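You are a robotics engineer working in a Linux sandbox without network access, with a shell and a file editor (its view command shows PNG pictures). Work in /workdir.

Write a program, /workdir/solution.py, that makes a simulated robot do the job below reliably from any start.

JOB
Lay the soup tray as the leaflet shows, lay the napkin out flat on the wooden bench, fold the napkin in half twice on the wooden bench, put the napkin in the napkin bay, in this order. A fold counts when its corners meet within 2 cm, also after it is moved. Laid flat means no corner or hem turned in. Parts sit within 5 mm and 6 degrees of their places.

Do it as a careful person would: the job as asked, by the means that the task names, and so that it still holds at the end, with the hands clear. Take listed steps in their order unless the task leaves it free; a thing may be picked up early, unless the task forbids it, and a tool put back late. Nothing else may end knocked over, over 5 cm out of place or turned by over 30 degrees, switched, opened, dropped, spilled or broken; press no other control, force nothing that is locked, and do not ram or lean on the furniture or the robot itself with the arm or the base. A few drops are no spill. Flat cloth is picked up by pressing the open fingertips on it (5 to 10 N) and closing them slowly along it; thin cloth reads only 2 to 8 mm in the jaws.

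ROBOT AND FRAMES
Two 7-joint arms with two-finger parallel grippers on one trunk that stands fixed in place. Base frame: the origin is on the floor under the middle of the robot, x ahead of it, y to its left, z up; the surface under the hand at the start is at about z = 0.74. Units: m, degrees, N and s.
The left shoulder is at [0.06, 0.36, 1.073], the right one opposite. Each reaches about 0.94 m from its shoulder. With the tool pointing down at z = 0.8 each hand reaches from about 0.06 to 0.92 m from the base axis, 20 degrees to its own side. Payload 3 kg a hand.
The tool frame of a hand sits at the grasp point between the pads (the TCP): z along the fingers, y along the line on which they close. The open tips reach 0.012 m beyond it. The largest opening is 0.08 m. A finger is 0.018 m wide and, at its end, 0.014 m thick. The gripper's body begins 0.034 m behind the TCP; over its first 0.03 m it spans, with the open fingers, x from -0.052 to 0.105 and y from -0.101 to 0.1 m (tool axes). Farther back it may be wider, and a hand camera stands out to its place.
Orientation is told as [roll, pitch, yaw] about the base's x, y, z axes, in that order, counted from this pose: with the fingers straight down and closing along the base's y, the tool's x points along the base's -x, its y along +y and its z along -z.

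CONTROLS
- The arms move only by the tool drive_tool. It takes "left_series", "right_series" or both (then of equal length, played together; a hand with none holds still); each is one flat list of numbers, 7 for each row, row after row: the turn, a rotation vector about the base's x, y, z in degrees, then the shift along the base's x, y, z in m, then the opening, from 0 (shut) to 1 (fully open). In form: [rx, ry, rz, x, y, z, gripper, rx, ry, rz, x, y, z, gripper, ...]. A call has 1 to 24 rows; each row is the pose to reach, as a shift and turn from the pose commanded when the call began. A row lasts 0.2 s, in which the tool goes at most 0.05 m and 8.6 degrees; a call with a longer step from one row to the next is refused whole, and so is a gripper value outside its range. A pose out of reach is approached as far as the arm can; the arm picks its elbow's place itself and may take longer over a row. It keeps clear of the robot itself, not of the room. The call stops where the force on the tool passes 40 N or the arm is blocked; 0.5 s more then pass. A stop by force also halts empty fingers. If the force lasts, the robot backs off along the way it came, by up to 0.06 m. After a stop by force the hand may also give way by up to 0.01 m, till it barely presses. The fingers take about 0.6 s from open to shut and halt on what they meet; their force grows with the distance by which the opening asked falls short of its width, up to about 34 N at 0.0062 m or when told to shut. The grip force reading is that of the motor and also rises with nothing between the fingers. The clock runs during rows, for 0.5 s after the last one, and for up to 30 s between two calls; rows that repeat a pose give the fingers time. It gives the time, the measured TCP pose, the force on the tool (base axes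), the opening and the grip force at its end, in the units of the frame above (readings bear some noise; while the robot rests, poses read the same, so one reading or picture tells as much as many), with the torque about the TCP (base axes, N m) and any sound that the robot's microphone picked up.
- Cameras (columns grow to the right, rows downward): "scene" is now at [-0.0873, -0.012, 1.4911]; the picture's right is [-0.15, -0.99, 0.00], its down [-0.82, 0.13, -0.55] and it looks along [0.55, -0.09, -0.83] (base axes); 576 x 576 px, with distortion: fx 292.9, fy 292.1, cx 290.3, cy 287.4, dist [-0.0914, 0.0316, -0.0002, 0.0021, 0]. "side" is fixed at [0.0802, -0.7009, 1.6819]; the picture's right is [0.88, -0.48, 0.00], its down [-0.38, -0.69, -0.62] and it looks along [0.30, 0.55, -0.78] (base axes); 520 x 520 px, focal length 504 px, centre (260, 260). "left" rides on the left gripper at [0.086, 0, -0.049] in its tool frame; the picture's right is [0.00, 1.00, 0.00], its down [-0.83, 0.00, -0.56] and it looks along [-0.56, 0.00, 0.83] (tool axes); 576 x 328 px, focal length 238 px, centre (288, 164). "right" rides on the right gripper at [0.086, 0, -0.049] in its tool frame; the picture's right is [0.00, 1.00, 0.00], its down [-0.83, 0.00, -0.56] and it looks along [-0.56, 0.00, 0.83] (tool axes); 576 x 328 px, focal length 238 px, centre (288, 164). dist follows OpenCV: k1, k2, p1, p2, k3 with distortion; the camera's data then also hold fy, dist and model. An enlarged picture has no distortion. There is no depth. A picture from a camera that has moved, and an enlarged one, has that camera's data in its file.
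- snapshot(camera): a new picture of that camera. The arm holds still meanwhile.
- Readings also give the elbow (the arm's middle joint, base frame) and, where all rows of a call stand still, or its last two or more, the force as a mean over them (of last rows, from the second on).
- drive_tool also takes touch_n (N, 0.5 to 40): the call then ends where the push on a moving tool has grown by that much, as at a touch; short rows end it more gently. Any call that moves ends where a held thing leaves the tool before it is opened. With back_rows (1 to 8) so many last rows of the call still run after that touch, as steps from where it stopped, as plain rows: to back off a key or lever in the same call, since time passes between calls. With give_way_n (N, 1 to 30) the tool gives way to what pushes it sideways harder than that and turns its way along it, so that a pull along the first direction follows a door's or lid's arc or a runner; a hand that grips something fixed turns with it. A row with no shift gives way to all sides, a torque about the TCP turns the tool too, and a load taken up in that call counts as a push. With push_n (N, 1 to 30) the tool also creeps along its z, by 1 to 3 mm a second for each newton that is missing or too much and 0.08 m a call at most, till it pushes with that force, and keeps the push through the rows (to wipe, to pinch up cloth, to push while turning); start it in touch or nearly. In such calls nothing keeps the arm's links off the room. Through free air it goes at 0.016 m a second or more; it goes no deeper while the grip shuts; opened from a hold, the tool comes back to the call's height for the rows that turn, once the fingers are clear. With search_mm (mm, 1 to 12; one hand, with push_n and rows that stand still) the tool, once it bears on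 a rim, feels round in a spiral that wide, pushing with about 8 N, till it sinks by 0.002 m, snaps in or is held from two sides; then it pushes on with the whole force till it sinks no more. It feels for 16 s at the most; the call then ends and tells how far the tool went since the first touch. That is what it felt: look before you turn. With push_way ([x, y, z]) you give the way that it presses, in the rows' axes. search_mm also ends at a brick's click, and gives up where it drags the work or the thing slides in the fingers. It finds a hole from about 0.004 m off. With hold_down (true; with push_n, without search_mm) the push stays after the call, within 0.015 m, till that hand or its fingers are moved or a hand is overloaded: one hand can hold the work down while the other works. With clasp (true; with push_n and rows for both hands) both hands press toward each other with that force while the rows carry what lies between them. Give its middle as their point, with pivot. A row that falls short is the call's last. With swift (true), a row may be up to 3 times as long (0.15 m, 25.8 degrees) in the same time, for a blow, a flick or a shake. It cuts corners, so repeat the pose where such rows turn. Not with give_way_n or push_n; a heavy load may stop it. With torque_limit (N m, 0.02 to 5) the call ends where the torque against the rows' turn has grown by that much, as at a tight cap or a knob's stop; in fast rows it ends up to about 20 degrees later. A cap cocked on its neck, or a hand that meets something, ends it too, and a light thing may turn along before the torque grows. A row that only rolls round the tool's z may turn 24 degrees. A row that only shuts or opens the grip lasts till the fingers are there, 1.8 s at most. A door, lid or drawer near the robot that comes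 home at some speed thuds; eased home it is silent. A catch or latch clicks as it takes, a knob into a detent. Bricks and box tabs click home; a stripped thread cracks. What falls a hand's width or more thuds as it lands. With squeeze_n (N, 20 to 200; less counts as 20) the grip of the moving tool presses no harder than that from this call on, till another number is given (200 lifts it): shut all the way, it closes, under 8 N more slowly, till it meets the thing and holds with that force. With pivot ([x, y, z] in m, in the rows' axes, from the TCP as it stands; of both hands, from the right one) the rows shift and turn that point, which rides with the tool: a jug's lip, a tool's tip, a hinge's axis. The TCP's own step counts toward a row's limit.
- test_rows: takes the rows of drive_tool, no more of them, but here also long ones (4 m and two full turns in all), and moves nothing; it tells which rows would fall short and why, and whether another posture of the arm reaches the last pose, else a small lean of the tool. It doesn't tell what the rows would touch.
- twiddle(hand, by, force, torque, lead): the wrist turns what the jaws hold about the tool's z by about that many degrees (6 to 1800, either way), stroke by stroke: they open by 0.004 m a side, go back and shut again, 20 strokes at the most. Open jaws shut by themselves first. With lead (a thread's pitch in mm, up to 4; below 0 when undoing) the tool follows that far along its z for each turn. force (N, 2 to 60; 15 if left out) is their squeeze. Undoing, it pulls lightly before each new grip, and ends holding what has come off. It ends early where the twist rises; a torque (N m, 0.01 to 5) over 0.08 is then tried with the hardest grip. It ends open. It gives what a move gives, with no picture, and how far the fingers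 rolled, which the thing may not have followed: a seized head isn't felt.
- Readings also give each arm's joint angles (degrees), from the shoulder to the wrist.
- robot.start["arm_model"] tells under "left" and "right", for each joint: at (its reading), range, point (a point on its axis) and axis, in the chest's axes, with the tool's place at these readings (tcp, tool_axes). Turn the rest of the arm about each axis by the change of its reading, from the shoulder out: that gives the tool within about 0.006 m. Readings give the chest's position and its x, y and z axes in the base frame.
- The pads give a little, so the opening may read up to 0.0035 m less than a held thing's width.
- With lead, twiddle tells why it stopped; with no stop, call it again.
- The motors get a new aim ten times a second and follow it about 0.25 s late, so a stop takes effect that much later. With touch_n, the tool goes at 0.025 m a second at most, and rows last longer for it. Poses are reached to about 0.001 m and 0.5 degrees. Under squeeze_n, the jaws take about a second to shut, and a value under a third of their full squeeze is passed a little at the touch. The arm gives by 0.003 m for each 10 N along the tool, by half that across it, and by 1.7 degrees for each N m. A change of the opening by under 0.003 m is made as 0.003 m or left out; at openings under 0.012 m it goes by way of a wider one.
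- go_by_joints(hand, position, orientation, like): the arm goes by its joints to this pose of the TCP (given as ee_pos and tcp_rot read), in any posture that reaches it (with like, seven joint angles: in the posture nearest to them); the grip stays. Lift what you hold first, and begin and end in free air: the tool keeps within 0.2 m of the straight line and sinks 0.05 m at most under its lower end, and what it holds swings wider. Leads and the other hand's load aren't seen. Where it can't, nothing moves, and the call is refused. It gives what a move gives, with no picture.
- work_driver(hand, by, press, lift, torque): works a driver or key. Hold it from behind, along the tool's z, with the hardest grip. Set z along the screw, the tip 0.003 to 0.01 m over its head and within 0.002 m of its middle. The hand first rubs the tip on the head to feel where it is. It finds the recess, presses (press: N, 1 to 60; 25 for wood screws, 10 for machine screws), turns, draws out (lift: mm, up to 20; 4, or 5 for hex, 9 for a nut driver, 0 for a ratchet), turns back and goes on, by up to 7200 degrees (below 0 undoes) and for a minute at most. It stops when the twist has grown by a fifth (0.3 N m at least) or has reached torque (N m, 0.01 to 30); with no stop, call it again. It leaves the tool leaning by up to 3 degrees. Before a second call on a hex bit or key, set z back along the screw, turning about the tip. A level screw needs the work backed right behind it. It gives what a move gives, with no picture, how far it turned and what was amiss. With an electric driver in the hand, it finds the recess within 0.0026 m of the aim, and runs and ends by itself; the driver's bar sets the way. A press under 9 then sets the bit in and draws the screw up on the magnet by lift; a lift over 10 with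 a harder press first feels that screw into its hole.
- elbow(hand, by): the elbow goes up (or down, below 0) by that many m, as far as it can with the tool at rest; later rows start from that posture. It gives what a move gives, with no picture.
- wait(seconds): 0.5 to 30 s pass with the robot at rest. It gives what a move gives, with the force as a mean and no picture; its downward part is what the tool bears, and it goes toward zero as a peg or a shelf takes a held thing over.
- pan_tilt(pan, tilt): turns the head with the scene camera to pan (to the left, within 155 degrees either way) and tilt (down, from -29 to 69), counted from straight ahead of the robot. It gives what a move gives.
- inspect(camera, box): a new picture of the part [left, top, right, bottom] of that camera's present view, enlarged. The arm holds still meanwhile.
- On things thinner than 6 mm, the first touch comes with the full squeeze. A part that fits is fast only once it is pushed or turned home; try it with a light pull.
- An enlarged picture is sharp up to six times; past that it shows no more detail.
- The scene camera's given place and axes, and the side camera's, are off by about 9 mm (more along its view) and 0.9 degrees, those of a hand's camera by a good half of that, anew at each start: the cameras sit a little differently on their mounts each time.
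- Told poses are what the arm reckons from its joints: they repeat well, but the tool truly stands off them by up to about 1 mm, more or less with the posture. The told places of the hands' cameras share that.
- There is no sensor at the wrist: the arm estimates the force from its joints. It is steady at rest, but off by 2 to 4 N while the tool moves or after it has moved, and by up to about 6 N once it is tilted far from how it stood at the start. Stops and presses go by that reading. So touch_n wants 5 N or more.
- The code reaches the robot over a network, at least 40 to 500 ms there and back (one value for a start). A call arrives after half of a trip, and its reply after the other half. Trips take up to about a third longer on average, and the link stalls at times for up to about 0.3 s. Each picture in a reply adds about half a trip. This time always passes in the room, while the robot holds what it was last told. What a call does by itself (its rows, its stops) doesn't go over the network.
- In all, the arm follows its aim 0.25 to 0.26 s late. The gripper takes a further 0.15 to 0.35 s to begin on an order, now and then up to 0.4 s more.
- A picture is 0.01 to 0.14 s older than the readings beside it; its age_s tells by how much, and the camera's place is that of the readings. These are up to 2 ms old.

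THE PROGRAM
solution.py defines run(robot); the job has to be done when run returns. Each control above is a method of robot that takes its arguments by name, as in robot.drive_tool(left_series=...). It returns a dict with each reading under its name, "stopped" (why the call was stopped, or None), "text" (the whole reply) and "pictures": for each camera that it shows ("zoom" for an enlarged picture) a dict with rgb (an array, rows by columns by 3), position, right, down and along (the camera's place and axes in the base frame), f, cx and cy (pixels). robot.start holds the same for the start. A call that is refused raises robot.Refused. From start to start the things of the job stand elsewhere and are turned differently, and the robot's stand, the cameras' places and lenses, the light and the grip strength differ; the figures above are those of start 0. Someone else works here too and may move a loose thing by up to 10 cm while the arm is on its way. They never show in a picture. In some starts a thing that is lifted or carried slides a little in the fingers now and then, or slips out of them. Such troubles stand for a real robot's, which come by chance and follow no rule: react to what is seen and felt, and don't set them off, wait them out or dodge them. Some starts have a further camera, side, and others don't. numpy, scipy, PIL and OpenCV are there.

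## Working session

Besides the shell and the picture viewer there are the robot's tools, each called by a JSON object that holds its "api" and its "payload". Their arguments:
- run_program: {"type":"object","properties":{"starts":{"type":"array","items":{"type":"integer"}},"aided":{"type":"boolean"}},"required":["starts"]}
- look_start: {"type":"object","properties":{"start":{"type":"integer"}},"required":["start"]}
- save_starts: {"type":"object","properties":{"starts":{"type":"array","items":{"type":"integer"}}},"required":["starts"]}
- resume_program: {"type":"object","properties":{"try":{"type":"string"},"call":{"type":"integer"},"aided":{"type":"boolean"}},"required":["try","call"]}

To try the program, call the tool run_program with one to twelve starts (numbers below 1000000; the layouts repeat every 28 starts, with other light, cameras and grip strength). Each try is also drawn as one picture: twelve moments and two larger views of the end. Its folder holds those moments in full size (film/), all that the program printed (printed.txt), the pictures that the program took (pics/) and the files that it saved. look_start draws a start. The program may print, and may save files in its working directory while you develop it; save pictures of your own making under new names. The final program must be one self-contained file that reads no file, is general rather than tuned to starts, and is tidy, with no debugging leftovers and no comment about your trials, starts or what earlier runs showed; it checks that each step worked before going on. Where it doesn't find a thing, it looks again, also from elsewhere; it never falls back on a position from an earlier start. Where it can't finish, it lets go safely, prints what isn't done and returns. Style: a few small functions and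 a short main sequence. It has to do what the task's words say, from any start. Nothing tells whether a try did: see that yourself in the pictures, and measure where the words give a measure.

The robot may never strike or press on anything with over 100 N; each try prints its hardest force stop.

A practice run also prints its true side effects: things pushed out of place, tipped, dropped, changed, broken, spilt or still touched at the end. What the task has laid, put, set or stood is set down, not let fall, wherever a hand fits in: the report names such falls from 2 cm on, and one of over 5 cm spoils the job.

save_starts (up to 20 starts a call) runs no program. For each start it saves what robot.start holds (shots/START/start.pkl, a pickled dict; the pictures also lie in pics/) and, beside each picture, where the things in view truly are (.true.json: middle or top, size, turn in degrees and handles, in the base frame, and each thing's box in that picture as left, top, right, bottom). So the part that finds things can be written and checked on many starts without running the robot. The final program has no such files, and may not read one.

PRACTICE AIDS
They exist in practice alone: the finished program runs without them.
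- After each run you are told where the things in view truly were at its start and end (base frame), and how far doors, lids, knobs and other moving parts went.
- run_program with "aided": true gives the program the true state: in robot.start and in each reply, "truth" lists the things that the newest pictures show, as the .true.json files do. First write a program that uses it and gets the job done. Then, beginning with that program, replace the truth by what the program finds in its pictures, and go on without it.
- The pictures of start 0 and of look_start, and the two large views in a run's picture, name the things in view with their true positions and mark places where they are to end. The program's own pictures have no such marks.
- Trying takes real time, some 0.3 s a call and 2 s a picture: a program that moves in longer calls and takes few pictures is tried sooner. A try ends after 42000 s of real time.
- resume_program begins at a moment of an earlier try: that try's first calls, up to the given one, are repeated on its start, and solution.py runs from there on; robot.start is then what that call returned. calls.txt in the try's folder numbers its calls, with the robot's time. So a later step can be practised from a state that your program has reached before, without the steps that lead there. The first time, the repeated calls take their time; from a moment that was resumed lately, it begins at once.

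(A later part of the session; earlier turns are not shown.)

```bash
cd /workdir; cat part/10_basics.py part/20_views.py part/25_arms.py
```

```text
"""Lay the soup tray, then spread the napkin, fold it twice and put it in the napkin bay."""
import copy
import itertools

import cv2
import numpy as np
from scipy.optimize import least_squares
from scipy.spatial.transform import Rotation as Rot

BENCH = 0.74
UP = np.array([0.0, 0.0, 1.0])
DOWN = np.diag([-1.0, 1.0, -1.0])
HANDS = ("left", "right")


class Unfinished(Exception):
    """A step that could not be done."""


# ---------------------------------------------------------------- geometry

def unit(v):
    return v / (np.linalg.norm(v, axis=-1, keepdims=True) + 1e-12)


def at(xy, z):
    return np.array([xy[0], xy[1], z])


def heading(v):
    return np.degrees(np.arctan2(v[1], v[0]))


def towards(degrees):
    return np.array([np.cos(np.radians(degrees)), np.sin(np.radians(degrees))])


def turn(axis, degrees):
    return Rot.from_rotvec(unit(np.asarray(axis, float)) * degrees, degrees=True).as_matrix()


def angle(a, b):
    return np.degrees(np.arccos(np.clip(unit(a) @ unit(b), -1, 1)))


def swing(a, b):
    """The smallest rotation that takes direction a to direction b."""
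    axis = np.cross(a, b)
    return turn(axis if np.linalg.norm(axis) > 1e-9 else np.cross(a, [0.6, 0.8, 0.01]), angle(a, b))


def tool(yaw, pitch=0.0):
    """Fingers down, the camera towards yaw + 180; pitch raises the camera's side."""
    return turn(UP, yaw) @ turn([0, 1, 0], pitch) @ DOWN


def distance(a, b):
    return np.linalg.norm(np.subtract(a[:2], b[:2]))


def ramp(values, low, high):
    return np.clip((values - low) / (high - low), 0, 1)


# ---------------------------------------------------------------- pictures

class View:
    """A picture and its camera; mount is the camera's offset (turn, shift) in its own axes.

    tint holds log(red / green) and log(green / blue) less those of the bench's wood, light the log brightness.
    """

    def __init__(self, picture, mount=np.zeros(6), wood=(0.22, 0.35)):
        self.picture = picture
        self.rgb = picture["rgb"].astype(np.float32)
        self.smooth = cv2.GaussianBlur(self.rgb, (0, 0), 0.7)
        self.told = Rot.from_matrix([picture[k] for k in ("right", "down", "along")]).as_matrix()
        self.free = np.ones(self.rgb.shape[:2], np.uint8)
        logs = np.log(cv2.GaussianBlur(self.rgb, (0, 0), 1.0) + 6)
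        self.tint = logs[..., :2] - logs[..., 1:] - wood
        self.light = logs.mean(2) - np.percentile(logs.mean(2), 70)
        self.remount(mount)

    def remount(self, mount):
        self.eye = self.picture["position"] + mount[3:] @ self.told
        self.axes = Rot.from_rotvec(-mount[:3]).as_matrix() @ self.told

    def project(self, points):
        q = (points - self.eye) @ self.axes.T
        return q[..., :2] / np.maximum(q[..., 2:], 1e-3) * self.picture["f"] + [self.picture["cx"], self.picture["cy"]]

    def sample(self, image, pixels):
        """The image's values at these pixels, zero outside the picture."""
        flat = (pixels - 0.5).astype(np.float32).reshape(-1, pixels.shape[-2] if pixels.ndim > 2 else 1, 2)
        return cv2.remap(image, flat, None, cv2.INTER_LINEAR).reshape(pixels.shape[:-1] + image.shape[2:])

    def sees(self, points):
        return self.sample(self.free, self.project(points)) > 0

    def cover(self, points, grow=0):
        """The pixels within the points' hull, grown by so many pixels."""
        mask = np.zeros_like(self.free)
        points = points[(points - self.eye) @ self.axes[2] > 0.015]
        if len(points):
            hull = cv2.convexHull(np.int32(np.clip(self.project(points), -4000, 4000)))
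            cv2.fillConvexPoly(mask, hull, 1)
            if grow:
                cv2.polylines(mask, [hull], True, 1, 2 * grow)
        return mask

    def without(self, pieces):
        """The same view with these pieces masked out."""
        view = copy.copy(self)
        for piece in pieces:
            view.free = view.free & ~self.cover(piece.skin(), 2)
        return view

    def scale(self, points):
        """Pixels for each metre at these points."""
        return self.picture["f"] / np.maximum((points - self.eye) @ self.axes[2], 0.02)


class Edges:
    """Where a model's edges show in a view, sought along their normals within reach (m)."""

    def __init__(self, view, points, tangents, outward, reach, contrast):
        pixels = view.project(points)
        along = unit(view.project(points + 1e-4 * tangents) - pixels)
        normal = along[:, ::-1] * [1, -1]
        normal *= np.sign(((view.project(points + 1e-4 * outward) - pixels) * normal).sum(1) + 1e-12)[:, None]
        span = max(1.5, reach * np.median(view.scale(points)))
        steps = np.linspace(-span, span, 2 * int(min(3 * span, 24)) + 1)
        line = pixels[:, None] + steps[:, None] * normal[:, None]
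        gap = max(0.8, span / 12) * normal[:, None]
        step = contrast(view.sample(view.smooth, line - gap), view.sample(view.smooth, line + gap))
        best = np.clip((step * (1 - 0.4 * (steps / span) ** 2)).argmax(1), 1, len(steps) - 2)
        before, peak, after = (step[np.arange(len(best)), best + k] for k in (-1, 0, 1))
        summit = np.clip((after - before) / (2 * np.maximum(2 * peak - before - after, 1e-6)), -1, 1)
        self.view, self.normal = view, normal
        self.found = pixels + (steps[best] + summit * (steps[1] - steps[0]))[:, None] * normal
        self.shown = view.sample(view.free, line[:, [0, -1]]).all(1)
        self.weight = np.clip(peak, 0, 1) * self.shown

    def misses(self, points):
        """How far, in pixels, the points lie from the edges that were found."""
        return ((self.view.project(points) - self.found) * self.normal).sum(1)


def darker_inside(inner, outer):
    return (outer - inner).sum(-1) / 45


def much_darker_inside(inner, outer):
    return np.log((outer.sum(-1) + 25) / (inner.sum(-1) + 25)) / 0.3


def any_change(inner, outer):
    change = np.log((outer + 50) / (inner + 50))
    light = change.mean(-1, keepdims=True)
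    return np.sqrt((light[..., 0] / 0.1) ** 2 + (((change - light) / 0.04) ** 2).sum(-1))


# ---------------------------------------------------------------- the arms

SHOULDER = {"left": np.array([0.06, 0.36, 1.073]), "right": np.array([0.06, -0.36, 1.073])}
LENS, SIGHT = np.array([0.086, 0.0, -0.049]), unit(np.array([-0.56, 0.0, 0.83]))
FULLY_OPEN = 0.08


def box(low, high, pitch=0.012):
    return np.array(list(itertools.product(*(np.linspace(a, b, int((b - a) / pitch) + 2) for a, b in zip(low, high)))))


BODY = np.vstack([box((-0.021, -0.102, -0.036), (0.021, 0.102, -0.035)), box((-0.02, -0.1, -0.105), (0.02, 0.1, -0.06), 0.04),
                  box((-0.053, -0.017, -0.08), (-0.03, 0.017, -0.035), 0.02), box((0.07, -0.016, -0.07), (0.104, 0.016, -0.042), 0.02),
                  box((-0.045, -0.045, -0.15), (0.045, 0.045, -0.11), 0.05), box((-0.08, -0.08, -0.24), (0.08, 0.08, -0.17), 0.08)])
FINGER = np.vstack([box((-0.009, 0, -0.008), (0.009, 0.014, 0.012), 0.007), box((-0.01, 0.008, -0.035), (0.01, 0.026, -0.024), 0.01)])


def fingers(opening):
    return [(FINGER + [0, opening / 2, 0]) * [1, side, 1] for side in (-1, 1)]


def yaw_and_lean(hand, position, rotation):
    """The tool's yaw, taken within the range of the arm's last joint, that range's middle, and the tool's lean."""
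    lean = swing(-UP, rotation[:, 2])
    middle = heading(position - 0.2 * rotation[:, 2] - SHOULDER[hand]) + (45 if hand == "right" else -45)
    yaw = middle + (heading(-(lean.T @ rotation)[:, 0]) - middle + 180) % 360 - 180
    return yaw, middle, Rot.from_matrix(lean).as_rotvec()


def strain(hand, position, rotation):
    """How near a pose lies to the arm's limits: 0 is easy, from 1 on it is out of reach."""
    wrist = position - 0.207 * rotation[:, 2] - SHOULDER[hand]
    along = wrist @ rotation[:, 2]
    stretch = np.hypot(along, np.linalg.norm(wrist - along * rotation[:, 2]) - 0.088)
    yaw, middle, _ = yaw_and_lean(hand, position, rotation)
    return max(0, (0.29 - stretch) / 0.06, (stretch - 0.64) / 0.065, (abs(yaw - middle) - 100) / 45)


def between(hand, start, end, shares):
    """Poses on the way from start to end, turning the way round that the last joint allows."""
    (yaw0, _, lean0), (yaw1, _, lean1) = yaw_and_lean(hand, *start[:2]), yaw_and_lean(hand, *end[:2])
    return [(start[0] + s * (end[0] - start[0]),
             Rot.from_rotvec(lean0 + s * (lean1 - lean0)).as_matrix() @ tool(yaw0 + s * (yaw1 - yaw0))) for s in shares]


def viewpoint(target, span, yaw, slant):
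    """The tool's pose from which its camera looks at target, slant degrees off straight down."""
    rotation = tool(yaw, 34 - slant)
    return target - rotation @ (span * SIGHT + LENS), rotation


class Arms:
    """The robot, its latest readings and what has been learnt of its hand cameras."""

    def __init__(self, robot):
        self.robot, self.state = robot, dict(robot.start)
        self.opening = {hand: FULLY_OPEN for hand in HANDS}
        self.mount = {hand: np.zeros(6) for hand in HANDS}
        self.wood = {hand: np.array([0.22, 0.35]) for hand in HANDS}

    def pose(self, hand):
        rotation = Rot.from_euler("xyz", self.state[hand + "_tcp_rot"], degrees=True).as_matrix() @ DOWN
        return np.array(self.state[hand + "_ee_pos"]), rotation

    def width(self, hand):
        return self.state[hand + "_gripper_width"]

    def path(self, goals, step, rows):
        """Rows of (position, rotation, opening) for each hand; None in a goal keeps what was before."""
        now = {hand: (*self.pose(hand), self.opening[hand]) for hand in goals[0]}
        path = {hand: [] for hand in now}
        for goal in goals:
            ends = {hand: tuple(a if b is None else b for a, b in itertools.zip_longest(now[hand], goal[hand])) for hand in now}
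            count = rows
            for hand in now:
                sweep = [Rot.from_matrix(r) for _, r in between(hand, now[hand], ends[hand], np.linspace(0, 1, 7))]
                degrees = 6 * max(np.degrees((a.inv() * b).magnitude()) for a, b in zip(sweep, sweep[1:]))
                count = max(count, int(degrees / 8) + 1, int(np.linalg.norm(ends[hand][0] - now[hand][0]) / step) + 1)
            shares = np.arange(1, count + 1) / count
            for hand in now:
                openings = now[hand][2] + shares * (ends[hand][2] - now[hand][2])
                path[hand] += [(*p, o) for p, o in zip(between(hand, now[hand], ends[hand], shares), openings)]
            now = ends
        return path

    def go(self, *goals, step=0.045, rows=1, hold=0, **options):
        """Drive through the goals, each {hand: (position, rotation, opening)}. Returns why it stopped, or None."""
        path = {hand: way + way[-1:] * hold for hand, way in self.path(goals, step, rows).items()}
        origin = {hand: self.pose(hand) for hand in path}
        for first in range(0, len(next(iter(path.values()))), 24):
            series = {}
            for hand, way in path.items():
                part, (position, rotation) = way[first:first + 24], origin[hand]
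                series[hand + "_series"] = [float(v) for p, r, opening in part for v in (
                    *Rot.from_matrix(r @ rotation.T).as_rotvec(degrees=True), *(p - position), np.clip(opening / FULLY_OPEN, 0, 1))]
                origin[hand], self.opening[hand] = part[-1][:2], part[-1][2]
            self.state.update(self.robot.drive_tool(**series, **options))
            note_move(self, path, origin, options)  # DEV
            if self.state["stopped"]:
                return self.state["stopped"]
            if "push_n" not in options and not all(self.is_at(hand, *origin[hand]) for hand in path):
                return "fell short"
        return None

    def is_at(self, hand, position, rotation):
        here, turned = self.pose(hand)
        return np.linalg.norm(here - position) < 0.008 and Rot.from_matrix(turned @ rotation.T).magnitude() < 0.06

    def repose(self, hand, position, rotation):
        """Go by the joints, through free air, into the arm's natural posture for this pose."""
        yaw, middle, _ = yaw_and_lean(hand, position, rotation)
        side = 1 if hand == "right" else -1
        like = [side * (middle - side * 45), 10, 0, 125, 0, 45, side * (middle - yaw) - 45]
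        try:
            self.state.update(self.robot.go_by_joints(
                hand=hand, position=position.tolist(), like=[float(joint) for joint in like],
                orientation=Rot.from_matrix(rotation @ DOWN).as_euler("xyz", degrees=True).tolist()))
            note("repose", hand, position, self.state[hand + "_joint angles"])  # DEV
        except self.robot.Refused:
            note("repose refused", hand, position)  # DEV
            return False
        return self.is_at(hand, position, rotation)

    def look(self, hand):
        """A picture by this hand's camera, with its own fingers masked out."""
        reply = self.robot.snapshot(camera=hand)
        view = View(reply["pictures"][hand], self.mount[hand], self.wood[hand])
        position, rotation = self.pose(hand)
        for finger in fingers(self.width(hand)):
            view.free &= ~view.cover(finger @ rotation.T + position, 7)
        note_view(self, hand, reply, view)  # DEV
        return view
```

```bash
cd /workdir; cat part/30_tray.py part/40_ware.py part/45_find.py
```

```text
# ---------------------------------------------------------------- the tray

FLOOR = BENCH + 0.006
RING_HEIGHT = 0.0043
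RINGS = {"dish 1": (-0.120, 0.100, 0.0213), "dish 2": (-0.045, 0.100, 0.0213), "dish 3": (0.030, 0.100, 0.0213),
         "shaker": (0.118, 0.110, 0.0183), "coaster": (0.105, 0.028, 0.0303), "stand": (0.100, -0.082, 0.0465)}
WALLS = [(-0.165, -0.15, -0.1587, 0.15, 0.016), (0.1587, -0.15, 0.165, 0.15, 0.016),
         (-0.165, -0.15, 0.165, -0.1437, 0.016), (-0.165, 0.1437, 0.165, 0.15, 0.016),
         (0.034, -0.15, 0.040, 0.055, 0.013), (-0.165, 0.049, 0.040, 0.055, 0.013)]
BAY = np.array([-0.0625, -0.0475])


def tray_edges():
    """Rows of x, y, the normal out of the dark wood, and its height, in the tray's frame."""
    rows = []
    for (x, y, radius), a in itertools.product(RINGS.values(), range(0, 360, 12)):
        n = towards(a)
        rows += [[*([x, y] + radius * n), *-n, RING_HEIGHT], [*([x, y] + (radius + 0.0042) * n), *n, RING_HEIGHT]]
    for (x0, y0, x1, y1, height), s in itertools.product(WALLS, np.linspace(0.08, 0.92, 24)):
        x, y = x0 + s * (x1 - x0), y0 + s * (y1 - y0)
        rows += [[x0, y, -1, 0, height], [x1, y, 1, 0, height]] if x1 - x0 < y1 - y0 else \
                [[x, y0, 0, -1, height], [x, y1, 0, 1, height]]
    return np.array(rows)


TRAY_EDGES = tray_edges()


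def on_tray(tray, xy):
    """A place in the tray's frame, in the base frame; tray is (x, y, yaw)."""
    return np.asarray(xy)[..., :2] @ turn(UP, tray[2])[:2, :2].T + tray[:2]


def tray_outline(tray, view, model):
    """Walls that face the camera end at the floor, the others at their top."""
    xy = on_tray(tray, model)
    outward = np.c_[on_tray([0, 0, tray[2]], model[:, 2:4]), np.zeros(len(xy))]
    hidden = ((view.eye[:2] - xy) * outward[:, :2]).sum(1) < 0
    return np.c_[xy, FLOOR + model[:, 4] * hidden], np.cross(UP, outward), outward


def fit_tray(tray, views, mount=None, reaches=(0.008, 0.004, 0.002), model=TRAY_EDGES, slack=(0.02, 0.02, 5)):
    """Refine the tray's pose, and the camera's mount if given. Returns both and the share of edges that fit."""
    guess = np.r_[tray, [] if mount is None else mount]
    slack = np.r_[slack, [0.01] * (len(guess) - 3)]

    def misses(x):
        if mount is not None:
            for view in views:
                view.remount(x[3:])
        return [e.misses(tray_outline(x, e.view, model)[0]) for e in edges]

    def residuals(x):
        return np.concatenate([m * e.weight for m, e in zip(misses(x), edges)] + [(x - guess) / slack])

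    x = guess
    for reach in reaches:
        edges = [Edges(v, *tray_outline(x, v, model), reach, darker_inside) for v in views]
        x = least_squares(residuals, x, loss="soft_l1", f_scale=0.4, x_scale=slack, max_nfev=8).x
        fits = np.concatenate([((abs(m) < 1.5) * e.weight)[e.shown] for m, e in zip(misses(x), edges)])
    return x[:3], x[3:], fits.sum() / max(len(fits), 40)


def ground(view, image, z, corner, size, pitch):
    """The image as seen from straight above on the plane z; rows run along x, columns along y."""
    x, y = np.meshgrid(*(corner[k] + pitch * np.arange(size[k]) for k in (0, 1)), indexing="ij")
    return view.sample(image, view.project(np.dstack([x, y, np.full_like(x, z)])))


def search_tray(view):
    """The pose at which thin dark lines match the tray's rings and walls best."""
    pitch, corner = 0.003, np.array([0.0, -0.8])
    grey = np.log(ground(view, view.smooth.mean(2), FLOOR + 0.005, corner, (360, 520), pitch) + 10)
    lines = np.minimum(cv2.morphologyEx(grey, cv2.MORPH_BLACKHAT, np.ones((7, 7))), 0.5)
    lines = cv2.GaussianBlur(lines, (0, 0), 1.0)
    best = (-np.inf,)
    for yaw in range(0, 360, 3):
        stencil = np.zeros((161, 161), np.float32)
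        cells = np.round(on_tray([0, 0, yaw], TRAY_EDGES) / pitch).astype(int) + 80
        np.add.at(stencil, tuple(cells.T), 1)
        _, score, _, (j, i) = cv2.minMaxLoc(cv2.filter2D(lines, -1, stencil - cv2.GaussianBlur(stencil, (0, 0), 5),
                                                         borderType=cv2.BORDER_CONSTANT))
        best = max(best, (score, *(corner + pitch * np.array([i, j])), yaw))
    return np.array(best[1:])


def wood_tint(view, tray):
    """By how much the bench round the tray differs from the tint that the view takes for wood."""
    around = box((-0.3, -0.3, 0), (0.3, 0.3, 0), 0.01)
    around = around[np.abs(around[:, :2]).max(1) > 0.18]
    points = np.c_[on_tray(tray, around), np.full(len(around), BENCH)]
    pixels = view.project(points[view.sees(points)])
    return np.median(view.sample(view.tint, pixels)[view.sample(view.light, pixels) > -0.6], axis=0)


def leaflet_points(poses, across, up):
    """Points of the leaflet's sloping face, across from its middle and up from its foot, for rows of x, y, yaw."""
    ahead = towards(poses[:, 2]).T[:, None]
    xy = poses[:, None, :2] + 0.484 * up[:, None] * ahead + across[:, None] * ahead[..., ::-1] * [-1, 1]
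    return np.dstack([xy, np.broadcast_to(BENCH + 0.875 * up, xy.shape[:2])])


def search_leaflet(views):
    """The middle of the leaflet's foot and the way it leans, where its rim parts paper from other things best."""
    s = np.linspace(0.04, 0.96, 12)
    rims = [(np.r_[0.42 * s - 0.21, np.repeat([-0.21 - d, 0.21 + d], 12)], np.r_[np.full(12, -d), 0.3 * s, 0.3 * s])
            for d in (-0.007, 0.007)]
    best = np.array([0.7, -0.05, 0.0])
    for spans, pitch in (((0.2, 0.4, 24), (0.01, 0.01, 4)), ((0.01, 0.01, 4), (0.002, 0.002, 1))):
        poses = best + np.array(list(itertools.product(*(np.arange(-a, a + b / 2, b) for a, b in zip(spans, pitch)))))
        scores = np.zeros(len(poses))
        for view in views:
            colours = np.dstack([view.tint.sum(2), view.light, view.free]).astype(np.float32)
            for chunk in np.array_split(np.arange(len(poses)), len(poses) // 8000 + 1):
                inner, outer = (view.sample(colours, view.project(leaflet_points(poses[chunk], *rim))) for rim in rims)
                paler = ramp(outer[..., 0] - inner[..., 0], 0, 0.15) * ramp(inner[..., 1], -1.6, -1.2)
                scores[chunk] += (paler * ramp(outer[..., 0], 0.6, 0.4) * inner[..., 2] * outer[..., 2]).sum(1)
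        best = poses[scores.argmax()]
    return best


# ---------------------------------------------------------------- the tableware

class Shape:
    """A turned piece, given by its cross-section (radius, height in mm), from the foot round to the inside."""

    def __init__(self, section, inner_edges=False, mouth=0):
        corners = np.array(section) / 1000
        self.radius, self.height = corners.max(0)
        self.inner_edges, self.mouth = inner_edges, mouth / 1000
        self.section = np.vstack([np.linspace(a, b, int(np.linalg.norm(b - a) / 0.006) + 1, endpoint=False)
                                  for a, b in zip(corners, corners[1:])] + [corners[-1:]])
        self.ring = np.c_[towards(np.arange(0, 360, 7.5)).T, np.zeros(48)]
        radii, heights = self.section.T[:, :, None, None]
        self.skin = radii * self.ring + (heights - self.height / 2) * UP
        self.round = np.broadcast_to(np.cross(UP, self.ring), self.skin.shape)
        self.slope = unit(np.diff(self.skin, axis=0))
        self.normal = np.cross(self.round[1:], self.slope)
        self.sharp = (self.normal[1:] * self.normal[:-1]).sum(-1) < 0.3
        self.solid = cv2.fillPoly(np.zeros((300, 240), np.uint8), [np.int32(corners * 4000 + [0, 4])], 1)
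        self.solid = cv2.erode(self.solid, np.ones((3, 3)))

    def holds(self, points):
        rows = np.clip((points[..., 2] + self.height / 2) * 4000 + 4.5, 0, 299).astype(int)
        return self.solid[rows, np.minimum(np.hypot(points[..., 0], points[..., 1]) * 4000 + 0.5, 239).astype(int)] > 0

    def outline(self, eye):
        """Points, tangents and outward directions of the edges seen from eye, all in the piece's frame."""
        front = ((eye - self.skin[:-1]) * self.normal).sum(-1) > 0
        rims = (front[1:] != front[:-1]) | (self.sharp & front[1:] & self.inner_edges)
        flanks = front != np.roll(front, 1, axis=1)
        points = np.vstack([self.skin[1:-1][rims], (self.skin[1:] + self.skin[:-1])[flanks] / 2])
        tangents = np.vstack([self.round[1:-1][rims], self.slope[flanks]])
        outward = np.vstack([(self.normal[1:] + self.normal[:-1])[rims], self.normal[flanks]])
        sight = np.arange(0.003, 2.2 * self.radius, 0.002)[:, None] * unit(eye - points)[:, None]
        seen = ~self.holds(points[:, None] + sight).any(1)
        if not self.inner_edges:
            seen &= ((outward * points)[:, :2].sum(1) > 0) & ~self.holds(points[:, None] - sight).any(1)
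        return points[seen], tangents[seen], outward[seen]

    def opening(self):
        """The same for the edge of a vessel's dark mouth."""
        return self.mouth * self.ring + (self.height / 2 - 0.001) * UP, self.round[0], self.ring


SHAPES = {
    "coaster": Shape([(0, 0), (28.2, 0), (28.7, 15), (24.5, 15), (24, 10), (0, 10)], inner_edges=True),
    "stand": Shape([(0, 0), (44.2, 0), (45.5, 24), (38.6, 24), (37.2, 4), (0, 4)], inner_edges=True),
    "bowl": Shape([(0, 0), (28.5, 0), (31, 8), (33.5, 15), (42.5, 30), (47.6, 41), (50.3, 52), (51, 59), (49.5, 62),
                   (48, 60), (47, 48), (39, 31), (27, 10), (0, 6)], mouth=48),
    "lid": Shape([(0, 0), (42, 0), (42, 6), (51.4, 6), (51.8, 9), (30, 18), (9, 23), (9, 30), (13, 30), (13, 40),
                  (11, 42), (0, 42)]),
    "dish": Shape([(0, 0), (16.2, 0), (20, 9), (23.3, 20), (24.4, 29), (24.2, 33), (23.2, 34), (22, 32), (20.5, 18),
                   (14, 5), (0, 5)], mouth=22.2),
    "shaker": Shape([(0, 0), (15.5, 0), (16.7, 1.5), (16.8, 38), (13, 48), (12.6, 56), (10.5, 58), (0, 58)]),
    "tumbler": Shape([(0, 0), (20.5, 0), (23.5, 9), (25.7, 25), (26.2, 50), (25.6, 68), (25, 72), (23.5, 71),
                      (23, 25), (18, 6), (0, 6)], mouth=24.2),
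}


class Piece:
    """A piece of tableware: the middle of its axis, and the axis from its foot to its top."""

    def __init__(self, kind, middle, axis=UP):
        self.kind, self.shape, self.middle, self.axis = kind, SHAPES[kind], np.array(middle), unit(np.array(axis))
        self.axes = swing(UP, self.axis)

    def place(self, points):
        return points @ self.axes.T + self.middle

    def level(self, height):
        """The point of the axis that far above the foot."""
        return self.middle + (height - self.shape.height / 2) * self.axis

    def skin(self):
        return self.place(self.shape.skin[:, ::2].reshape(-1, 3))

    def tilt(self):
        return angle(self.axis, UP)

    def lowest(self):
        return self.skin()[:, 2].min()

    def moved(self, position, rotation):
        """The piece as given in a frame with this pose, in the frame outside it."""
        return Piece(self.kind, rotation @ self.middle + position, rotation @ self.axis)

    def within(self, position, rotation):
        return Piece(self.kind, (self.middle - position) @ rotation, self.axis @ rotation)

    def nudged(self, x):
        return Piece(self.kind, self.middle + x[:3], self.axes @ [x[3], x[4], 1])


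def colour_of(kind, view):
    """How much each pixel has the colour of this kind of piece, from 0 to 1."""
    red, yellow, light = view.tint[..., 0], view.tint[..., 1], view.light
    pale = ramp(red + yellow, -0.15, -0.35)
    if kind == "tumbler":
        share = ramp(red, 0.2, 0.35)
    elif kind == "coaster":
        share = ramp(red - 0.3 * yellow, 0.03, 0.09) * ramp(red, 0.35, 0.25) * ramp(light, -1.2, -0.8)
    elif kind == "stand":
        share = ramp(yellow - 0.5 * red, 0.06, 0.15) * ramp(light, -1.3, -0.9)
    elif kind == "shaker":
        share = pale * ramp(light, -0.5, -0.1)
    else:
        share = np.maximum(ramp(light, -0.7, -1.2) * ramp(red - 0.4 * yellow, 0.22, 0.1), pale * ramp(light, -0.1, -0.5))
    return share.astype(np.float32)


def piece_edges(piece, view, reach):
    """Pairs of points in the piece's frame and the edges found for them. Glossy flanks count for less."""
    shape, eye = piece.shape, (view.eye - piece.middle) @ piece.axes
    lines = [(shape.outline(eye), darker_inside if piece.kind in ("bowl", "lid", "dish") else any_change)]
    if shape.mouth and unit(eye - shape.height / 2 * UP)[2] > 0.25:
        lines.append((shape.opening(), much_darker_inside))
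    pairs = []
    for (points, tangents, outward), contrast in lines:
        edges = Edges(view, piece.place(points), tangents @ piece.axes.T, outward @ piece.axes.T, reach, contrast)
        edges.trust = np.where((points[:, 2] < shape.height / 2 - 0.009) & (shape.mouth > 0), 0.5, 1.0)
        pairs.append((points, edges))
    return pairs


def fit_piece(guess, views, slack=(0.01, 0.01, 0.005, 0.15, 0.15), reaches=(0.008, 0.005, 0.003, 0.002)):
    """Move the piece onto its edges in the views; slack is how far each of place and tilt may give.

    The result's match is the share of its outline that lies on an edge.
    """
    def misses(x):
        moved = guess.nudged(x)
        return [edges.misses(moved.place(points)) for points, edges in found]

    def residuals(x):
        return np.concatenate([m * e.weight * e.trust for m, (_, e) in zip(misses(x), found)] + [2 * x / slack])

    views = [view for view in views if view.sample(np.ones_like(view.free), view.project(guess.skin())).mean() > 0.3]
    x, match = np.zeros(5), 0.0
    for reach in reaches if views else ():
        found = [pair for view in views for pair in piece_edges(guess.nudged(x), view, reach)]
        x = least_squares(residuals, x, loss="cauchy", f_scale=1.0 if reach < 0.004 else 3.0, x_scale=slack, max_nfev=6).x
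        fits = np.concatenate([(ramp(abs(m) / e.view.scale(guess.middle), 0.0016, 0.0006) * e.weight)[e.shown]
                               for m, (_, e) in zip(misses(x), found)])
        match = fits.sum() / max(len(fits), 30)
    piece = guess.nudged(x)
    piece.match = match
    return piece


def coloured_share(piece, views):
    """The share of the piece's pixels that have its colour, less that of the pixels round it."""
    shares = []
    for view in views:
        inside = view.cover(piece.skin()) & view.free
        around = view.cover(piece.skin(), 4) & ~view.cover(piece.skin(), 1) & view.free
        if inside.sum() > 30 and around.any():
            colour = colour_of(piece.kind, view)
            shares.append(colour[inside > 0].mean() - 0.5 * (piece.kind != "stand") * colour[around > 0].mean())
    return np.mean(shares) if shares else 0.0


def likely_spots(kind, views, middle, size, count):
    """The places on the bench where a round patch of this kind's colour shows in all views."""
    shape, pitch = SHAPES[kind], 0.003
    radius = {"shaker": 0.012, "stand": 0.0385}.get(kind, shape.radius)
    height = {"lid": 0.018, "shaker": 0.05}.get(kind, 0.8 * shape.height + 0.007)
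    rings = np.hypot(*np.mgrid[-22:23, -22:23]) * pitch
    disc, rim = rings < radius, (rings > radius) & (rings < radius + 0.008)
    corner, cells = np.asarray(middle[:2]) - size / 2, (int(size / pitch),) * 2
    spots = []
    for z in (height, 0.02) if kind in ("shaker", "tumbler") else (height,):
        total, seen = 0, 0
        for view in views:
            colour = colour_of(kind, view) * (ramp(view.light, 0.3, -0.5) if kind == "stand" else 1)
            free = ground(view, view.free.astype(np.float32), BENCH + z, corner, cells, pitch)
            total, seen = total + free * ground(view, colour, BENCH + z, corner, cells, pitch), seen + free
        response = cv2.filter2D(total / np.maximum(seen, min(len(views), 1.5)), -1, disc / disc.sum() - 0.9 * rim / rim.sum())
        peaks = np.argwhere((response == cv2.dilate(response, np.ones((13, 13)))) & (response > 0.08))
        spots += [(response[i, j], *(corner + pitch * np.array([i, j]))) for i, j in peaks]
    return [np.array(spot[1:]) for spot in sorted(spots, reverse=True)[:count]]


def resting_poses(kind, xy):
    """Ways in which a piece may rest here: upright or, the small ones, on their side."""
    shape = SHAPES[kind]
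    poses = [Piece(kind, at(xy, BENCH + 0.006 + shape.height / 2))]
    if kind in ("dish", "shaker", "tumbler"):
        rise = 0.45 if kind == "dish" else 0.0
        poses += [Piece(kind, at(xy, BENCH + 0.9 * shape.radius), at(towards(a), rise)) for a in range(0, 360, 45)]
    return poses


def best_fit(poses, views):
    """The best of these poses once fitted, and shaken to get out of a near miss."""
    def best(guesses):
        fits = [fit_piece(guess, views, reaches=(0.008, 0.005, 0.003, 0.002)) for guess in guesses]
        return max(fits, key=lambda piece: piece.match - (piece.lowest() < BENCH - 0.007))

    first = best(poses)
    shakes = [[0, 0, 0, *0.35 * towards(a)] for a in range(0, 360, 90)] + [[*d * first.axis, 0, 0] for d in (-0.009, 0, 0.009)]
    piece = best([first.nudged(np.array(x)) for x in shakes] + [Piece(first.kind, first.middle, -first.axis)] * int(first.tilt() > 45))
    piece.colour = coloured_share(piece, views)
    return piece


def convincing(piece):
    return piece.match > 0.42 and piece.colour > (0.12 if piece.kind == "shaker" else 0.5) and piece.lowest() > BENCH - 0.007


def search_pieces(kind, count, views, known, middle, size):
    """Up to count pieces of this kind in a square of the bench, apart from the known ones."""
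    def apart(xy, others):
        return all(distance(xy, other.middle) > 0.7 * (other.shape.radius + SHAPES[kind].radius) for other in others)

    views = [view.without(known) for view in views]
    spots = [xy for xy in likely_spots(kind, views, middle, size, 12) if apart(xy, known)][:count + 2]
    found = []
    for piece in sorted((best_fit(resting_poses(kind, xy), views) for xy in spots), key=lambda p: -p.match - 0.5 * p.colour):
        CAND.append(piece)  # DEV
        if len(found) < count and convincing(piece) and piece.lowest() < BENCH + 0.025 and apart(piece.middle, found + known):
            found.append(piece)
    return found
```

```bash
cd /workdir; cat dev/lib.py dev/t3.py dev/t1.py tools/data.py tools/truth.py tools/lg.sh mk.sh; cat src/exp_base.py
```

```text
import sys,glob,time,pickle; sys.path.insert(0,'/workdir/tools')
from data import load,bgr
from mont import mont
_src=''.join(open(f).read() for f in sorted(glob.glob('/workdir/part/*.py')))
open('/tmp/_all.py','w').write(_src)
exec(compile(_src,'/tmp/_all.py','exec'))
np.set_printoptions(suppress=True,precision=4,linewidth=160)
def dots(im,uv,col=(0,255,0),r=10):
    for u in np.clip(uv,-100,2000): cv2.circle(im,(int((u[0]-.5)*16),int((u[1]-.5)*16)),r,col,-1,cv2.LINE_AA,4)
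KIND={'straw bowl stand':'stand','clay soup bowl':'bowl','soup bowl lid':'lid','sauce dish':'dish','cork coaster':'coaster','red clay tumbler':'tumbler','salt shaker':'shaker'}
CAND=[]
from lib import *
M=pickle.load(open('dev/mounts.pkl','rb'))
def mk(c,m,wood):
    v=View(c,m,wood); p,R=c['tcp']
    for f in fingers(.08): v.free&=~v.cover(f@R.T+p,7)
    return v
for s in map(int,sys.argv[1:]):
    d=load('036_start%d'%s); T=[]
    for c in d:
        for t in c['truth']:
            if t['name'] in KIND and t not in T: T.append(t)
    wood=wood_tint(View(d[0],M[s][0],(0,0)),M[s][2]); t0=time.time()
    L=search_leaflet([mk(d[i],M[s][0],wood) for i in (0,2,3,4,8)]); t=[t for c in d for t in c['truth'] if 'leaflet' in t['name']][0]
    print(s,'leaflet',L-np.r_[t['centre'][:2]-.0965*towards(t['yaw']+90),t['yaw']+90],time.time()-t0)
    V=[mk(d[i],M[s][0],wood) for i in (4,6,8)]
    known=[]; t0=time.time()
    for kind in ('lid','bowl','tumbler','stand','coaster','shaker','dish'):
        CAND.clear(); f=search_pieces(kind,3 if kind=='dish' else 1,V,known,(0.5,-0.48),0.66); known+=f
        for p in f:
            t=min((t for t in T if KIND[t['name']]==kind),key=lambda t:distance(t['centre'],p.middle))
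            if kind in('dish','shaker'): print('  ',kind.ljust(8),((p.middle-t['centre'])*1000).round(1),round(p.tilt()),t['tilt'],'m %.2f c %.2f'%(p.match,p.colour),'  next',[(round(float(q.match),2),round(float(q.colour),2)) for q in CAND if all(distance(q.middle,g.middle)>.03 for g in f)][:1])
    print(len(known),time.time()-t0)
from lib import *
M={}
for s in (0,1,5,12,13,26):
    d=load('036_start%d'%s); t=[x for x in d[0]['truth'] if x['name']=='soup tray'][0]
    t0=time.time(); v=[View(d[i]) for i in (0,2,3)]
    tr=search_tray(v[0]); t1=time.time()
    tr1,_,q1=fit_tray(tr,v[:1])
    tr2,m,q=fit_tray(tr1,v,np.zeros(6),(0.014,0.01,0.006,0.003,0.002))
    print(s,t['centre'][:2],t['yaw'],tr,tr1,round(q1,2),tr2,round(q,2),np.degrees(m[:3]).round(2),(m[3:]*1000).round(1),round(t1-t0,1),round(time.time()-t1,1))
    v=[View(d[i]) for i in (10,11)]
    tr3,ml,q=fit_tray(tr2,v,np.zeros(6),(0.014,0.01,0.006,0.003,0.002)); print('   left',tr3,q,np.degrees(ml[:3]).round(2),(ml[3:]*1000).round(1))
    M[s]=(m,ml,tr2)
pickle.dump(M,open('dev/mounts.pkl','wb'))
import pickle,glob,cv2,numpy as np
def load(run): return pickle.load(open(f'/workdir/runs/{run}/data.pkl','rb'))
def bgr(c): return np.ascontiguousarray(c['rgb'][...,::-1])
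import json
def truth(s):
    seen=[]
    for c in ['scene','left','right','side']:
        try: d=json.load(open(f'/workdir/shots/{s}/pics/000_{c}.true.json'))
        except: continue
        for t in d['things']:
            p=t.get('centre',t.get('top'))
            if not any(u['name']==t['name'] and u.get('centre',u.get('top'))==p for u in seen): seen.append(t)
    return seen
sed -e "s/None ('left', /L /" -e "s/None ('right', /R /" -e "s/('right', /R /" -e 's/(real [0-9.]*)//' -e 's/(the readings.*measured one//' -e 's/, / /g' -e 's/) \[\]//' -e 's/the force on the tool passed its limit//' $1 | cut -c1-${2:-200}
cat src/exp_base.py src/e_common.py src/e_pin.py src/e_two.py src/e_edge.py src/e_view.py > solution.py; cat >> solution.py
import time, pickle
import cv2
import numpy as np
from scipy.spatial.transform import Rotation as Rot
DOWN = np.diag([-1.0, 1.0, -1.0])
def ori(yaw=0, pitch=0, roll=0):
    return Rot.from_euler('xyz', [roll, pitch, yaw], degrees=True).as_matrix() @ DOWN
_log=open('log.txt','a')
def print(*a):
    _log.write(' '.join(str(x) for x in a)+'\n'); _log.flush()
SH={'left':np.array([0.06,0.36,1.073]),'right':np.array([0.06,-0.36,1.073])}
def wrist_gap(h,p,R):
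    q=np.array(p)-0.207*R[:,2]-SH[h]
    a=q@R[:,2]; r=np.linalg.norm(q-a*R[:,2])
    return np.hypot(a,r-0.088)
def lean(h,p,R,axis=None,lo=0.27,hi=0.68):
    d=np.array(p)-SH[h]
    ax=np.array([d[1],-d[0],0])/np.hypot(d[0],d[1]) if axis is None else axis
    for a in sorted(range(-45,46,3),key=abs):
        Q=Rot.from_rotvec(np.radians(a)*ax).as_matrix()@R
        if lo<=wrist_gap(h,p,Q)<=hi: return Q
    return R
def project(c,P):
    d=np.asarray(P)-c['position']; z=d@c['along']
    return np.stack([c['cx']+c['f']*(d@c['right'])/z,c['cy']+c.get('fy',c['f'])*(d@c['down'])/z],-1)
X0,Y0,NX,NY=0.15,-0.05,900,800
def ortho(c,z=0.742):
    X,Y=np.meshgrid(X0+np.arange(NX)/1000,Y0+np.arange(NY)/1000,indexing='ij')
    uv=project(c,np.stack([X,Y,np.full_like(X,z)],-1)).astype(np.float32)
    return cv2.remap(c['rgb'],uv[...,0]-.5,uv[...,1]-.5,cv2.INTER_CUBIC)
def redmask(im):
    f=cv2.GaussianBlur(im,(0,0),1).astype(np.float32)+4
    m=((np.log(f[...,0]/f[...,1])>0.55)&(np.log(f[...,1]/f[...,2])<0.3)).astype(np.uint8)
    m=cv2.morphologyEx(m,cv2.MORPH_OPEN,np.ones((3,3),np.uint8))
    m=cv2.morphologyEx(m,cv2.MORPH_CLOSE,cv2.getStructuringElement(cv2.MORPH_ELLIPSE,(19,19)))
    n,l,st,_=cv2.connectedComponentsWithStats(m)
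    return (l==1+np.argmax(st[1:,4])).astype(np.uint8)
class B:
    def __init__(s, robot):
        s.r = robot; s.now = dict(robot.start); s.open = {h: min(1, s.now[h+'_gripper_width']/0.08) if s.now[h+'_grip_force']<5 else 0 for h in ('left','right')}
        s.truth = robot.start.get('truth'); s.t0=time.time()
    def take(s, r):
        s.now.update(r)
        if r.get('truth'): s.truth = r['truth']
        return r
    def pos(s, h): return np.array(s.now[h+'_ee_pos'])
    def rot(s, h): return Rot.from_euler('xyz', s.now[h+'_tcp_rot'], degrees=True).as_matrix() @ DOWN
    def thing(s, n): return [t for t in s.truth if t['name']==n][0]
    def go(s, goals, step=0.045, turn=8.0, hold=0, **kw):
        """goals: hand -> list of (pos, rot, opening) waypoints"""
        goals = {h: [w] if isinstance(w, tuple) else w for h, w in goals.items()}
        n_way = len(next(iter(goals.values())))
        poses = {h: [] for h in goals}
        cur = {h: (s.pos(h), s.rot(h), s.open[h]) for h in goals}
        for k in range(n_way):
            tgt = {}
            for h in goals:
                g = list(goals[h][k]) + [None]*3
                tgt[h] = tuple(c if v is None else v for c, v in zip(cur[h], g))
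            n = 1
            for h in goals:
                n = max(n, int(np.ceil(np.linalg.norm(np.array(tgt[h][0])-cur[h][0])/step)), int(np.ceil(np.degrees(Rot.from_matrix(tgt[h][1]@cur[h][1].T).magnitude())/turn)), kw.get('rows',1))
            for h in goals:
                rv = Rot.from_matrix(tgt[h][1]@cur[h][1].T).as_rotvec()
                for i in range(1, n+1):
                    a = i/n
                    poses[h].append((cur[h][0]+a*(np.array(tgt[h][0])-cur[h][0]), Rot.from_rotvec(a*rv).as_matrix()@cur[h][1], cur[h][2]+a*(tgt[h][2]-cur[h][2])))
                cur[h] = (np.array(tgt[h][0],float), tgt[h][1], tgt[h][2])
        kw.pop('rows',None)
        for h in goals: poses[h] += [poses[h][-1]]*hold
        N = len(next(iter(poses.values())))
        ref = {h: (s.pos(h), s.rot(h)) for h in goals}
        for i in range(0, N, 24):
            args = {}
            for h in goals:
                rows = []
                for p, R, o in poses[h][i:i+24]:
                    rows += list(Rot.from_matrix(R@ref[h][1].T).as_rotvec(degrees=True)) + list(p-ref[h][0]) + [float(np.clip(o,0,1))]
                args[h+'_series'] = [float(v) for v in rows]
                ref[h] = poses[h][i:i+24][-1][:2]; s.open[h] = poses[h][i:i+24][-1][2]
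            t=time.time()
            r = s.take(s.r.drive_tool(**args, **kw))
            print('go %.1f (real %.1f)'%(r['time_s'], time.time()-t), r['stopped'], *[(h, r[h+'_ee_pos'], r[h+'_tcp_rot'], r[h+'_contact_force'], r[h+'_gripper_width'], r[h+'_grip_force']) for h in goals], list(r.get('pictures',{})))
            if r['stopped']: break
            if any(np.linalg.norm(s.pos(h)-ref[h][0])>0.02 for h in goals) and 'push_n' not in kw: print('SHORT', r['text'].split('head pan')[1]); break
        return r
    def mv(s, h, p=None, R=None, o=None, **kw): return s.go({h: [(p, R, o)]}, **kw)
    def snap(s, c, box=None):
        r = s.take(s.r.snapshot(camera=c) if box is None else s.r.inspect(camera=c, box=[int(b) for b in box]))
        return r['pictures'][c if box is None else 'zoom']
    def nap(s):
        try: t=s.thing('napkin'); print('   napkin', t['own_corners'], t['lies_open'], t['top_z'])
        except IndexError: print('   napkin unseen'); return None
        return t
```

```bash
cd /workdir; cat src/e_common.py src/e_pin.py src/e_two.py src/e_edge.py src/e_view.py
```

```text
Z=0.74
def P(h,p,yaw,o=None,pitch=0): return (p,lean(h,p,ori(yaw,pitch),lo=0.25,hi=0.70),o)
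def pinch(b,pts,o=0.5,f=6,shift=0.0,z=0.019):
    g={}
    for h,(xy,yaw,n) in pts.items():
        p=[xy[0],xy[1],Z+z]; R=ori(yaw)
        g[h]=[([xy[0],xy[1],Z+0.07],R,o),(p,R,o)]
    b.go(g,hold=1)
    b.go({h:[(None,),(b.pos(h)+np.r_[shift*pts[h][2],0],None,0.1)] for h in pts},rows=4,push_n=f)
    b.go({h:[(b.pos(h)+[0,0,0.001],None,0)] for h in pts},hold=2)
    return {h:b.now[h+'_gripper_width']>0.0006 for h in pts}
N=[0]
def save(im,tag):
    N[0]+=1; cv2.imwrite('v%02d_%s.png'%(N[0],tag),im[...,::-1])
def peek(b,p,size=0.4,cam='scene',tag=''):
    c=b.r.start['pictures'].get(cam) or b.snap(cam)
    uv=project(c,np.array(p,float)); r=max(48,size/2*c['f']/((np.array(p)-c['position'])@c['along']))
    W=c['rgb'].shape[0]; uv=np.clip(uv,r,W-r)
    save(b.snap(cam,[uv[0]-r,uv[1]-r,uv[0]+r,uv[1]+r])['rgb'],cam+tag)
def look(b,xy,z=1.05,tag=''):
    b.go({'left':[([xy[0]+0.05,xy[1],z],ori(0,20),1)]})
    c=b.snap('left'); t=b.nap(); im=ortho(c)
    if t:
        for k in t['own_corners']: cv2.circle(im,(int((k[1]-Y0)*1000),int((k[0]-X0)*1000)),4,(0,255,0),1)
    save(im[::-1,::-1][300:876,200:776],'o'+tag)
    return t
def way(*ws): return {h:[k[h] for k in ws] for h in ws[0]}
def unit(v): return v/np.linalg.norm(v)
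def ang(v): return np.degrees(np.arctan2(v[1],v[0]))
def V(xy,z): return np.array([xy[0],xy[1],z])
def zoom(b,tag,h='left'): save(b.snap(h)['rgb'],tag)
def pin(b,p,yaw,o,f,tag,o2=0.1,shift=0,n=np.zeros(2),roll=0,pitch=0,z0=0.05,z1=0.02):
    print('== pinch',tag)
    R=ori(yaw)@Rot.from_euler('xy',[roll,pitch],degrees=True).as_matrix()
    b.go({'left':[(V(p,Z+z0),R,o),(V(p,Z+z1),)]},hold=1)
    b.go({'left':[(None,),(b.pos('left')+np.r_[shift*n,0],None,o2)]},rows=4,push_n=f)
    if o2<=0.1: b.go({'left':[(b.pos('left')+[0,0,0.001],None,0)]},hold=2)
    zoom(b,tag); b.nap()
    return b.now['left_gripper_width']
def finish(b,lay=True):
    p=b.pos('left')[:2]; u=np.array([0,1.])
    b.go({'left':[(V(p,0.93),),(V(p+0.08*u,0.93),)]},hold=1)
    peek(b,V(p+0.05*u,0.85),0.35); b.nap()
    if not lay: return
    b.go({'left':[(V(p+0.05*u,0.90),),(V(p-0.10*u,0.772),),(V(p-0.12*u,0.762),)]},hold=1)
    b.go({'left':[(None,None,0.4),(b.pos('left')+[0,0,0.07],)]},rows=3)
    look(b,(0.5,0.35))
def hand_frame(out,lean=0,roll=0):
    """camera towards `out` (deg), body leaning outwards by lean"""
    return ori(out+180)@Rot.from_euler('yx',[-lean,roll],degrees=True).as_matrix()
def D(a): return np.array([np.cos(np.radians(a)),np.sin(np.radians(a))])
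def pair(c,a,half,z,lean=15,o=None):
    return {'right':(V(c-half*D(a),z),hand_frame(a+180,lean),o),'left':(V(c+half*D(a),z),hand_frame(a,lean),o)}
def close(b,hs,f=6):
    b.go({h:[(None,),(None,None,0.1)] for h in hs},rows=3,push_n=f)
    b.go({h:[(b.pos(h)+[0,0,0.001],None,0)] for h in hs},hold=2)
def lay(b,c,a,half,way_deg,lean=15,L=0.14,over=0.02):
    d=D(way_deg)
    b.go(way(pair(c-d*(L+over),a,half,Z+0.02+L+0.015,lean),pair(c-d*(L+over-0.015),a,half,Z+0.02+L-0.005,lean),pair(c-d*over,a,half,Z+0.028,lean),pair(c,a,half,Z+0.022,lean)),hold=1)
    b.nap()
    b.go(way(pair(c,a,half,Z+0.022,lean,0.35),pair(c,a,half+0.02,Z+0.09,lean)),rows=3)
def spread(t):
    K=np.array(t['own_corners']); print('   pairs mm',[(i,j,int(1000*np.linalg.norm(K[i]-K[j]))) for i in range(4) for j in range(i)])
def corners(b):
    b.snap('scene'); t=b.nap(); return np.array(t['own_corners'])
def scoop(b,e,n,tag,grab=0.028,gap=0.006,f=7,h='left',yaw=None,roll=0.0,static=True):
    """e: point on the edge, n: unit normal into the cloth"""
    w=grab+gap; p=e+n*(grab-w/2)
    if yaw is None: yaw=(ang(n)+90+90)%180-90
    R=Rot.from_rotvec(np.radians(roll)*np.array([n[1],-n[0],0])).as_matrix()@ori(yaw)
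    b.go({h:[(V(p,Z+0.06),R,w/0.08),(V(p,Z+0.022),)]},hold=1)
    b.go({h:[(None,),(b.pos(h)+np.r_[(w/2-0.004)*n*static,0],None,0.1)]},rows=5,push_n=f)
    b.go({h:[(b.pos(h)+[0,0,0.001],None,0)]},hold=2)
    zoom(b,tag,h); b.nap()
    return b.pos(h)[:2]
def scoop2(b,e,a,half,n,grab=0.030,gap=0.006,f=7,static=1,roll=0):
    w=grab+gap; p=e+n*(grab-w/2)
    def pr(hf,z,o=None):
        g=pair(p,a,hf,z,15,o); Q=Rot.from_rotvec(np.radians(roll)*np.array([n[1],-n[0],0])).as_matrix()
        return {h:(v[0],Q@v[1],v[2]) for h,v in g.items()}
    b.go(pr(half+0.04,0.88,w/0.08))
    b.go(way(pr(half+0.003,Z+0.06),pr(half+0.003,Z+0.024)),hold=1)
    hs=('left','right')
    b.go({h:[(None,),(b.pos(h)+np.r_[(w/2-0.004)*n*static,0],None,0.1)] for h in hs},rows=5,push_n=f)
    b.go({h:[(b.pos(h)+[0,0,0.001],None,0)] for h in hs},hold=2)
    b.nap()
    return (b.pos('left')+b.pos('right'))[:2]/2
def away(b):
    b.go({'right':[(b.pos('right')+[0,-0.04,0.08],),([0.35,-0.1,1.0],ori(60))],'left':[(b.pos('left')+[0,0.04,0.08],),(b.pos('left')+[0,0.05,0.15],)]})
def joints(b): print('   J',b.now['left_joint angles'],b.now['left_elbow'],b.now['right_joint angles'],b.now['right_elbow'])
def byj(b,h,p,R,like):
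    e=Rot.from_matrix(R@DOWN).as_euler('xyz',degrees=True)
    r=b.take(b.r.go_by_joints(hand=h,position=[float(x) for x in p],orientation=[float(x) for x in e],like=[float(x) for x in like]))
    print('byj %.1f'%r['time_s'],r['stopped'],r[h+'_ee_pos']); joints(b)
def tipped(g,n,deg):
    """finger tips turned towards n"""
    Q=Rot.from_rotvec(np.radians(deg)*np.array([n[1],-n[0],0])).as_matrix()
    return {h:(v[0],Q@v[1],v[2]) for h,v in g.items()}
def scoop1(b,h,e,n,R,grab=0.028,gap=0.006,f=7,roll=0):
    w=grab+gap; p=e+n*(grab-w/2)
    R=Rot.from_rotvec(np.radians(roll)*np.array([n[1],-n[0],0])).as_matrix()@R
    b.go({h:[(V(p,Z+0.06),R,w/0.08),(V(p,Z+0.023),)]},hold=1)
    b.go({h:[(None,),(b.pos(h)+np.r_[(w/2-0.004)*n,0],None,0.1)]},rows=5,push_n=f)
    b.go({h:[(b.pos(h)+[0,0,0.001],None,0)]},hold=2)
    b.nap()
    return b.pos(h)[:2]
def scoop3(b,h,e,n,R,grab=0.05,gap=0.012,f=7,H=0.0034,rmax=6):
    w=grab+gap; f1=e+n*grab; ax=np.array([n[1],-n[0],0])
    def st(w):
        ph=min(np.arcsin(H/(w+0.014)),np.radians(rmax))
        return f1-n*(w/2+0.012*np.sin(ph)), Rot.from_rotvec(ph*ax).as_matrix()@R, (w/2+0.014)*np.sin(ph)
    p,Q,z0=st(w)
    b.go({h:[(V(p,Z+0.06),Q,w/0.08),(V(p,Z+0.026),)]},hold=1); print('   torque',np.array(b.now[h+'_ft_torque'])@ax)
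    b.go({h:[(None,)]},rows=7,push_n=f)
    print('   torque',np.array(b.now[h+'_ft_torque'])@ax)
    P=b.pos(h); ws=[]
    for x in np.linspace(w,0.012,9)[1:]:
        q,Q,z=st(x); ws.append((P+np.r_[q-p,z-z0],Q,x/0.08))
    b.go({h:ws},push_n=f,rows=2)
    b.go({h:[(b.pos(h)+[0,0,0.001],None,0)]},hold=2)
    b.nap()
    return b.pos(h)[:2]

def carry(b,off,hold):
    K=corners(b)[:,:2]
    u=D(12); a=102; v=D(a); n=-u
    k=K.mean(0); e=k+0.152*u-off*v; g=0.056
    byj(b,'left',V(e,0.9),hand_frame(a),[-10,10,-15,140,0,40,-80])
    p=scoop3(b,'left',e,n,hand_frame(a),g,f=15,H=0.002,rmax=4); zoom(b,'l')
    b.go({'left':[(V(p+0.05*n,0.82),hand_frame(a)),(V(p+0.08*n,0.90),)]},hold=hold,step=0.03); b.nap(); zoom(b,'hang'); peek(b,V(p+0.08*n,0.85),0.3)
    q=p+0.05*v
    b.go({'left':[(V(q+0.13*n,0.89),),(V(q+0.02*n,Z+0.03),),(V(q,Z+0.022),)]},hold=1,step=0.03); b.nap()
    b.go({'left':[(V(q+0.012*u,Z+0.026),None,0.5),(V(q+0.02*u,Z+0.09),)]},rows=3)
    spread(look(b,(0.48,0.27)))
CAM=np.array([0.086,0,-0.049]); AL=np.array([-0.56,0,0.83])/np.hypot(.56,.83)
def view(t,dist,yaw,slant):
    R=Rot.from_euler('z',yaw,degrees=True).as_matrix()@ori(0,34-slant)
    return np.array(t)-dist*(R@AL)-R@CAM,R
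```

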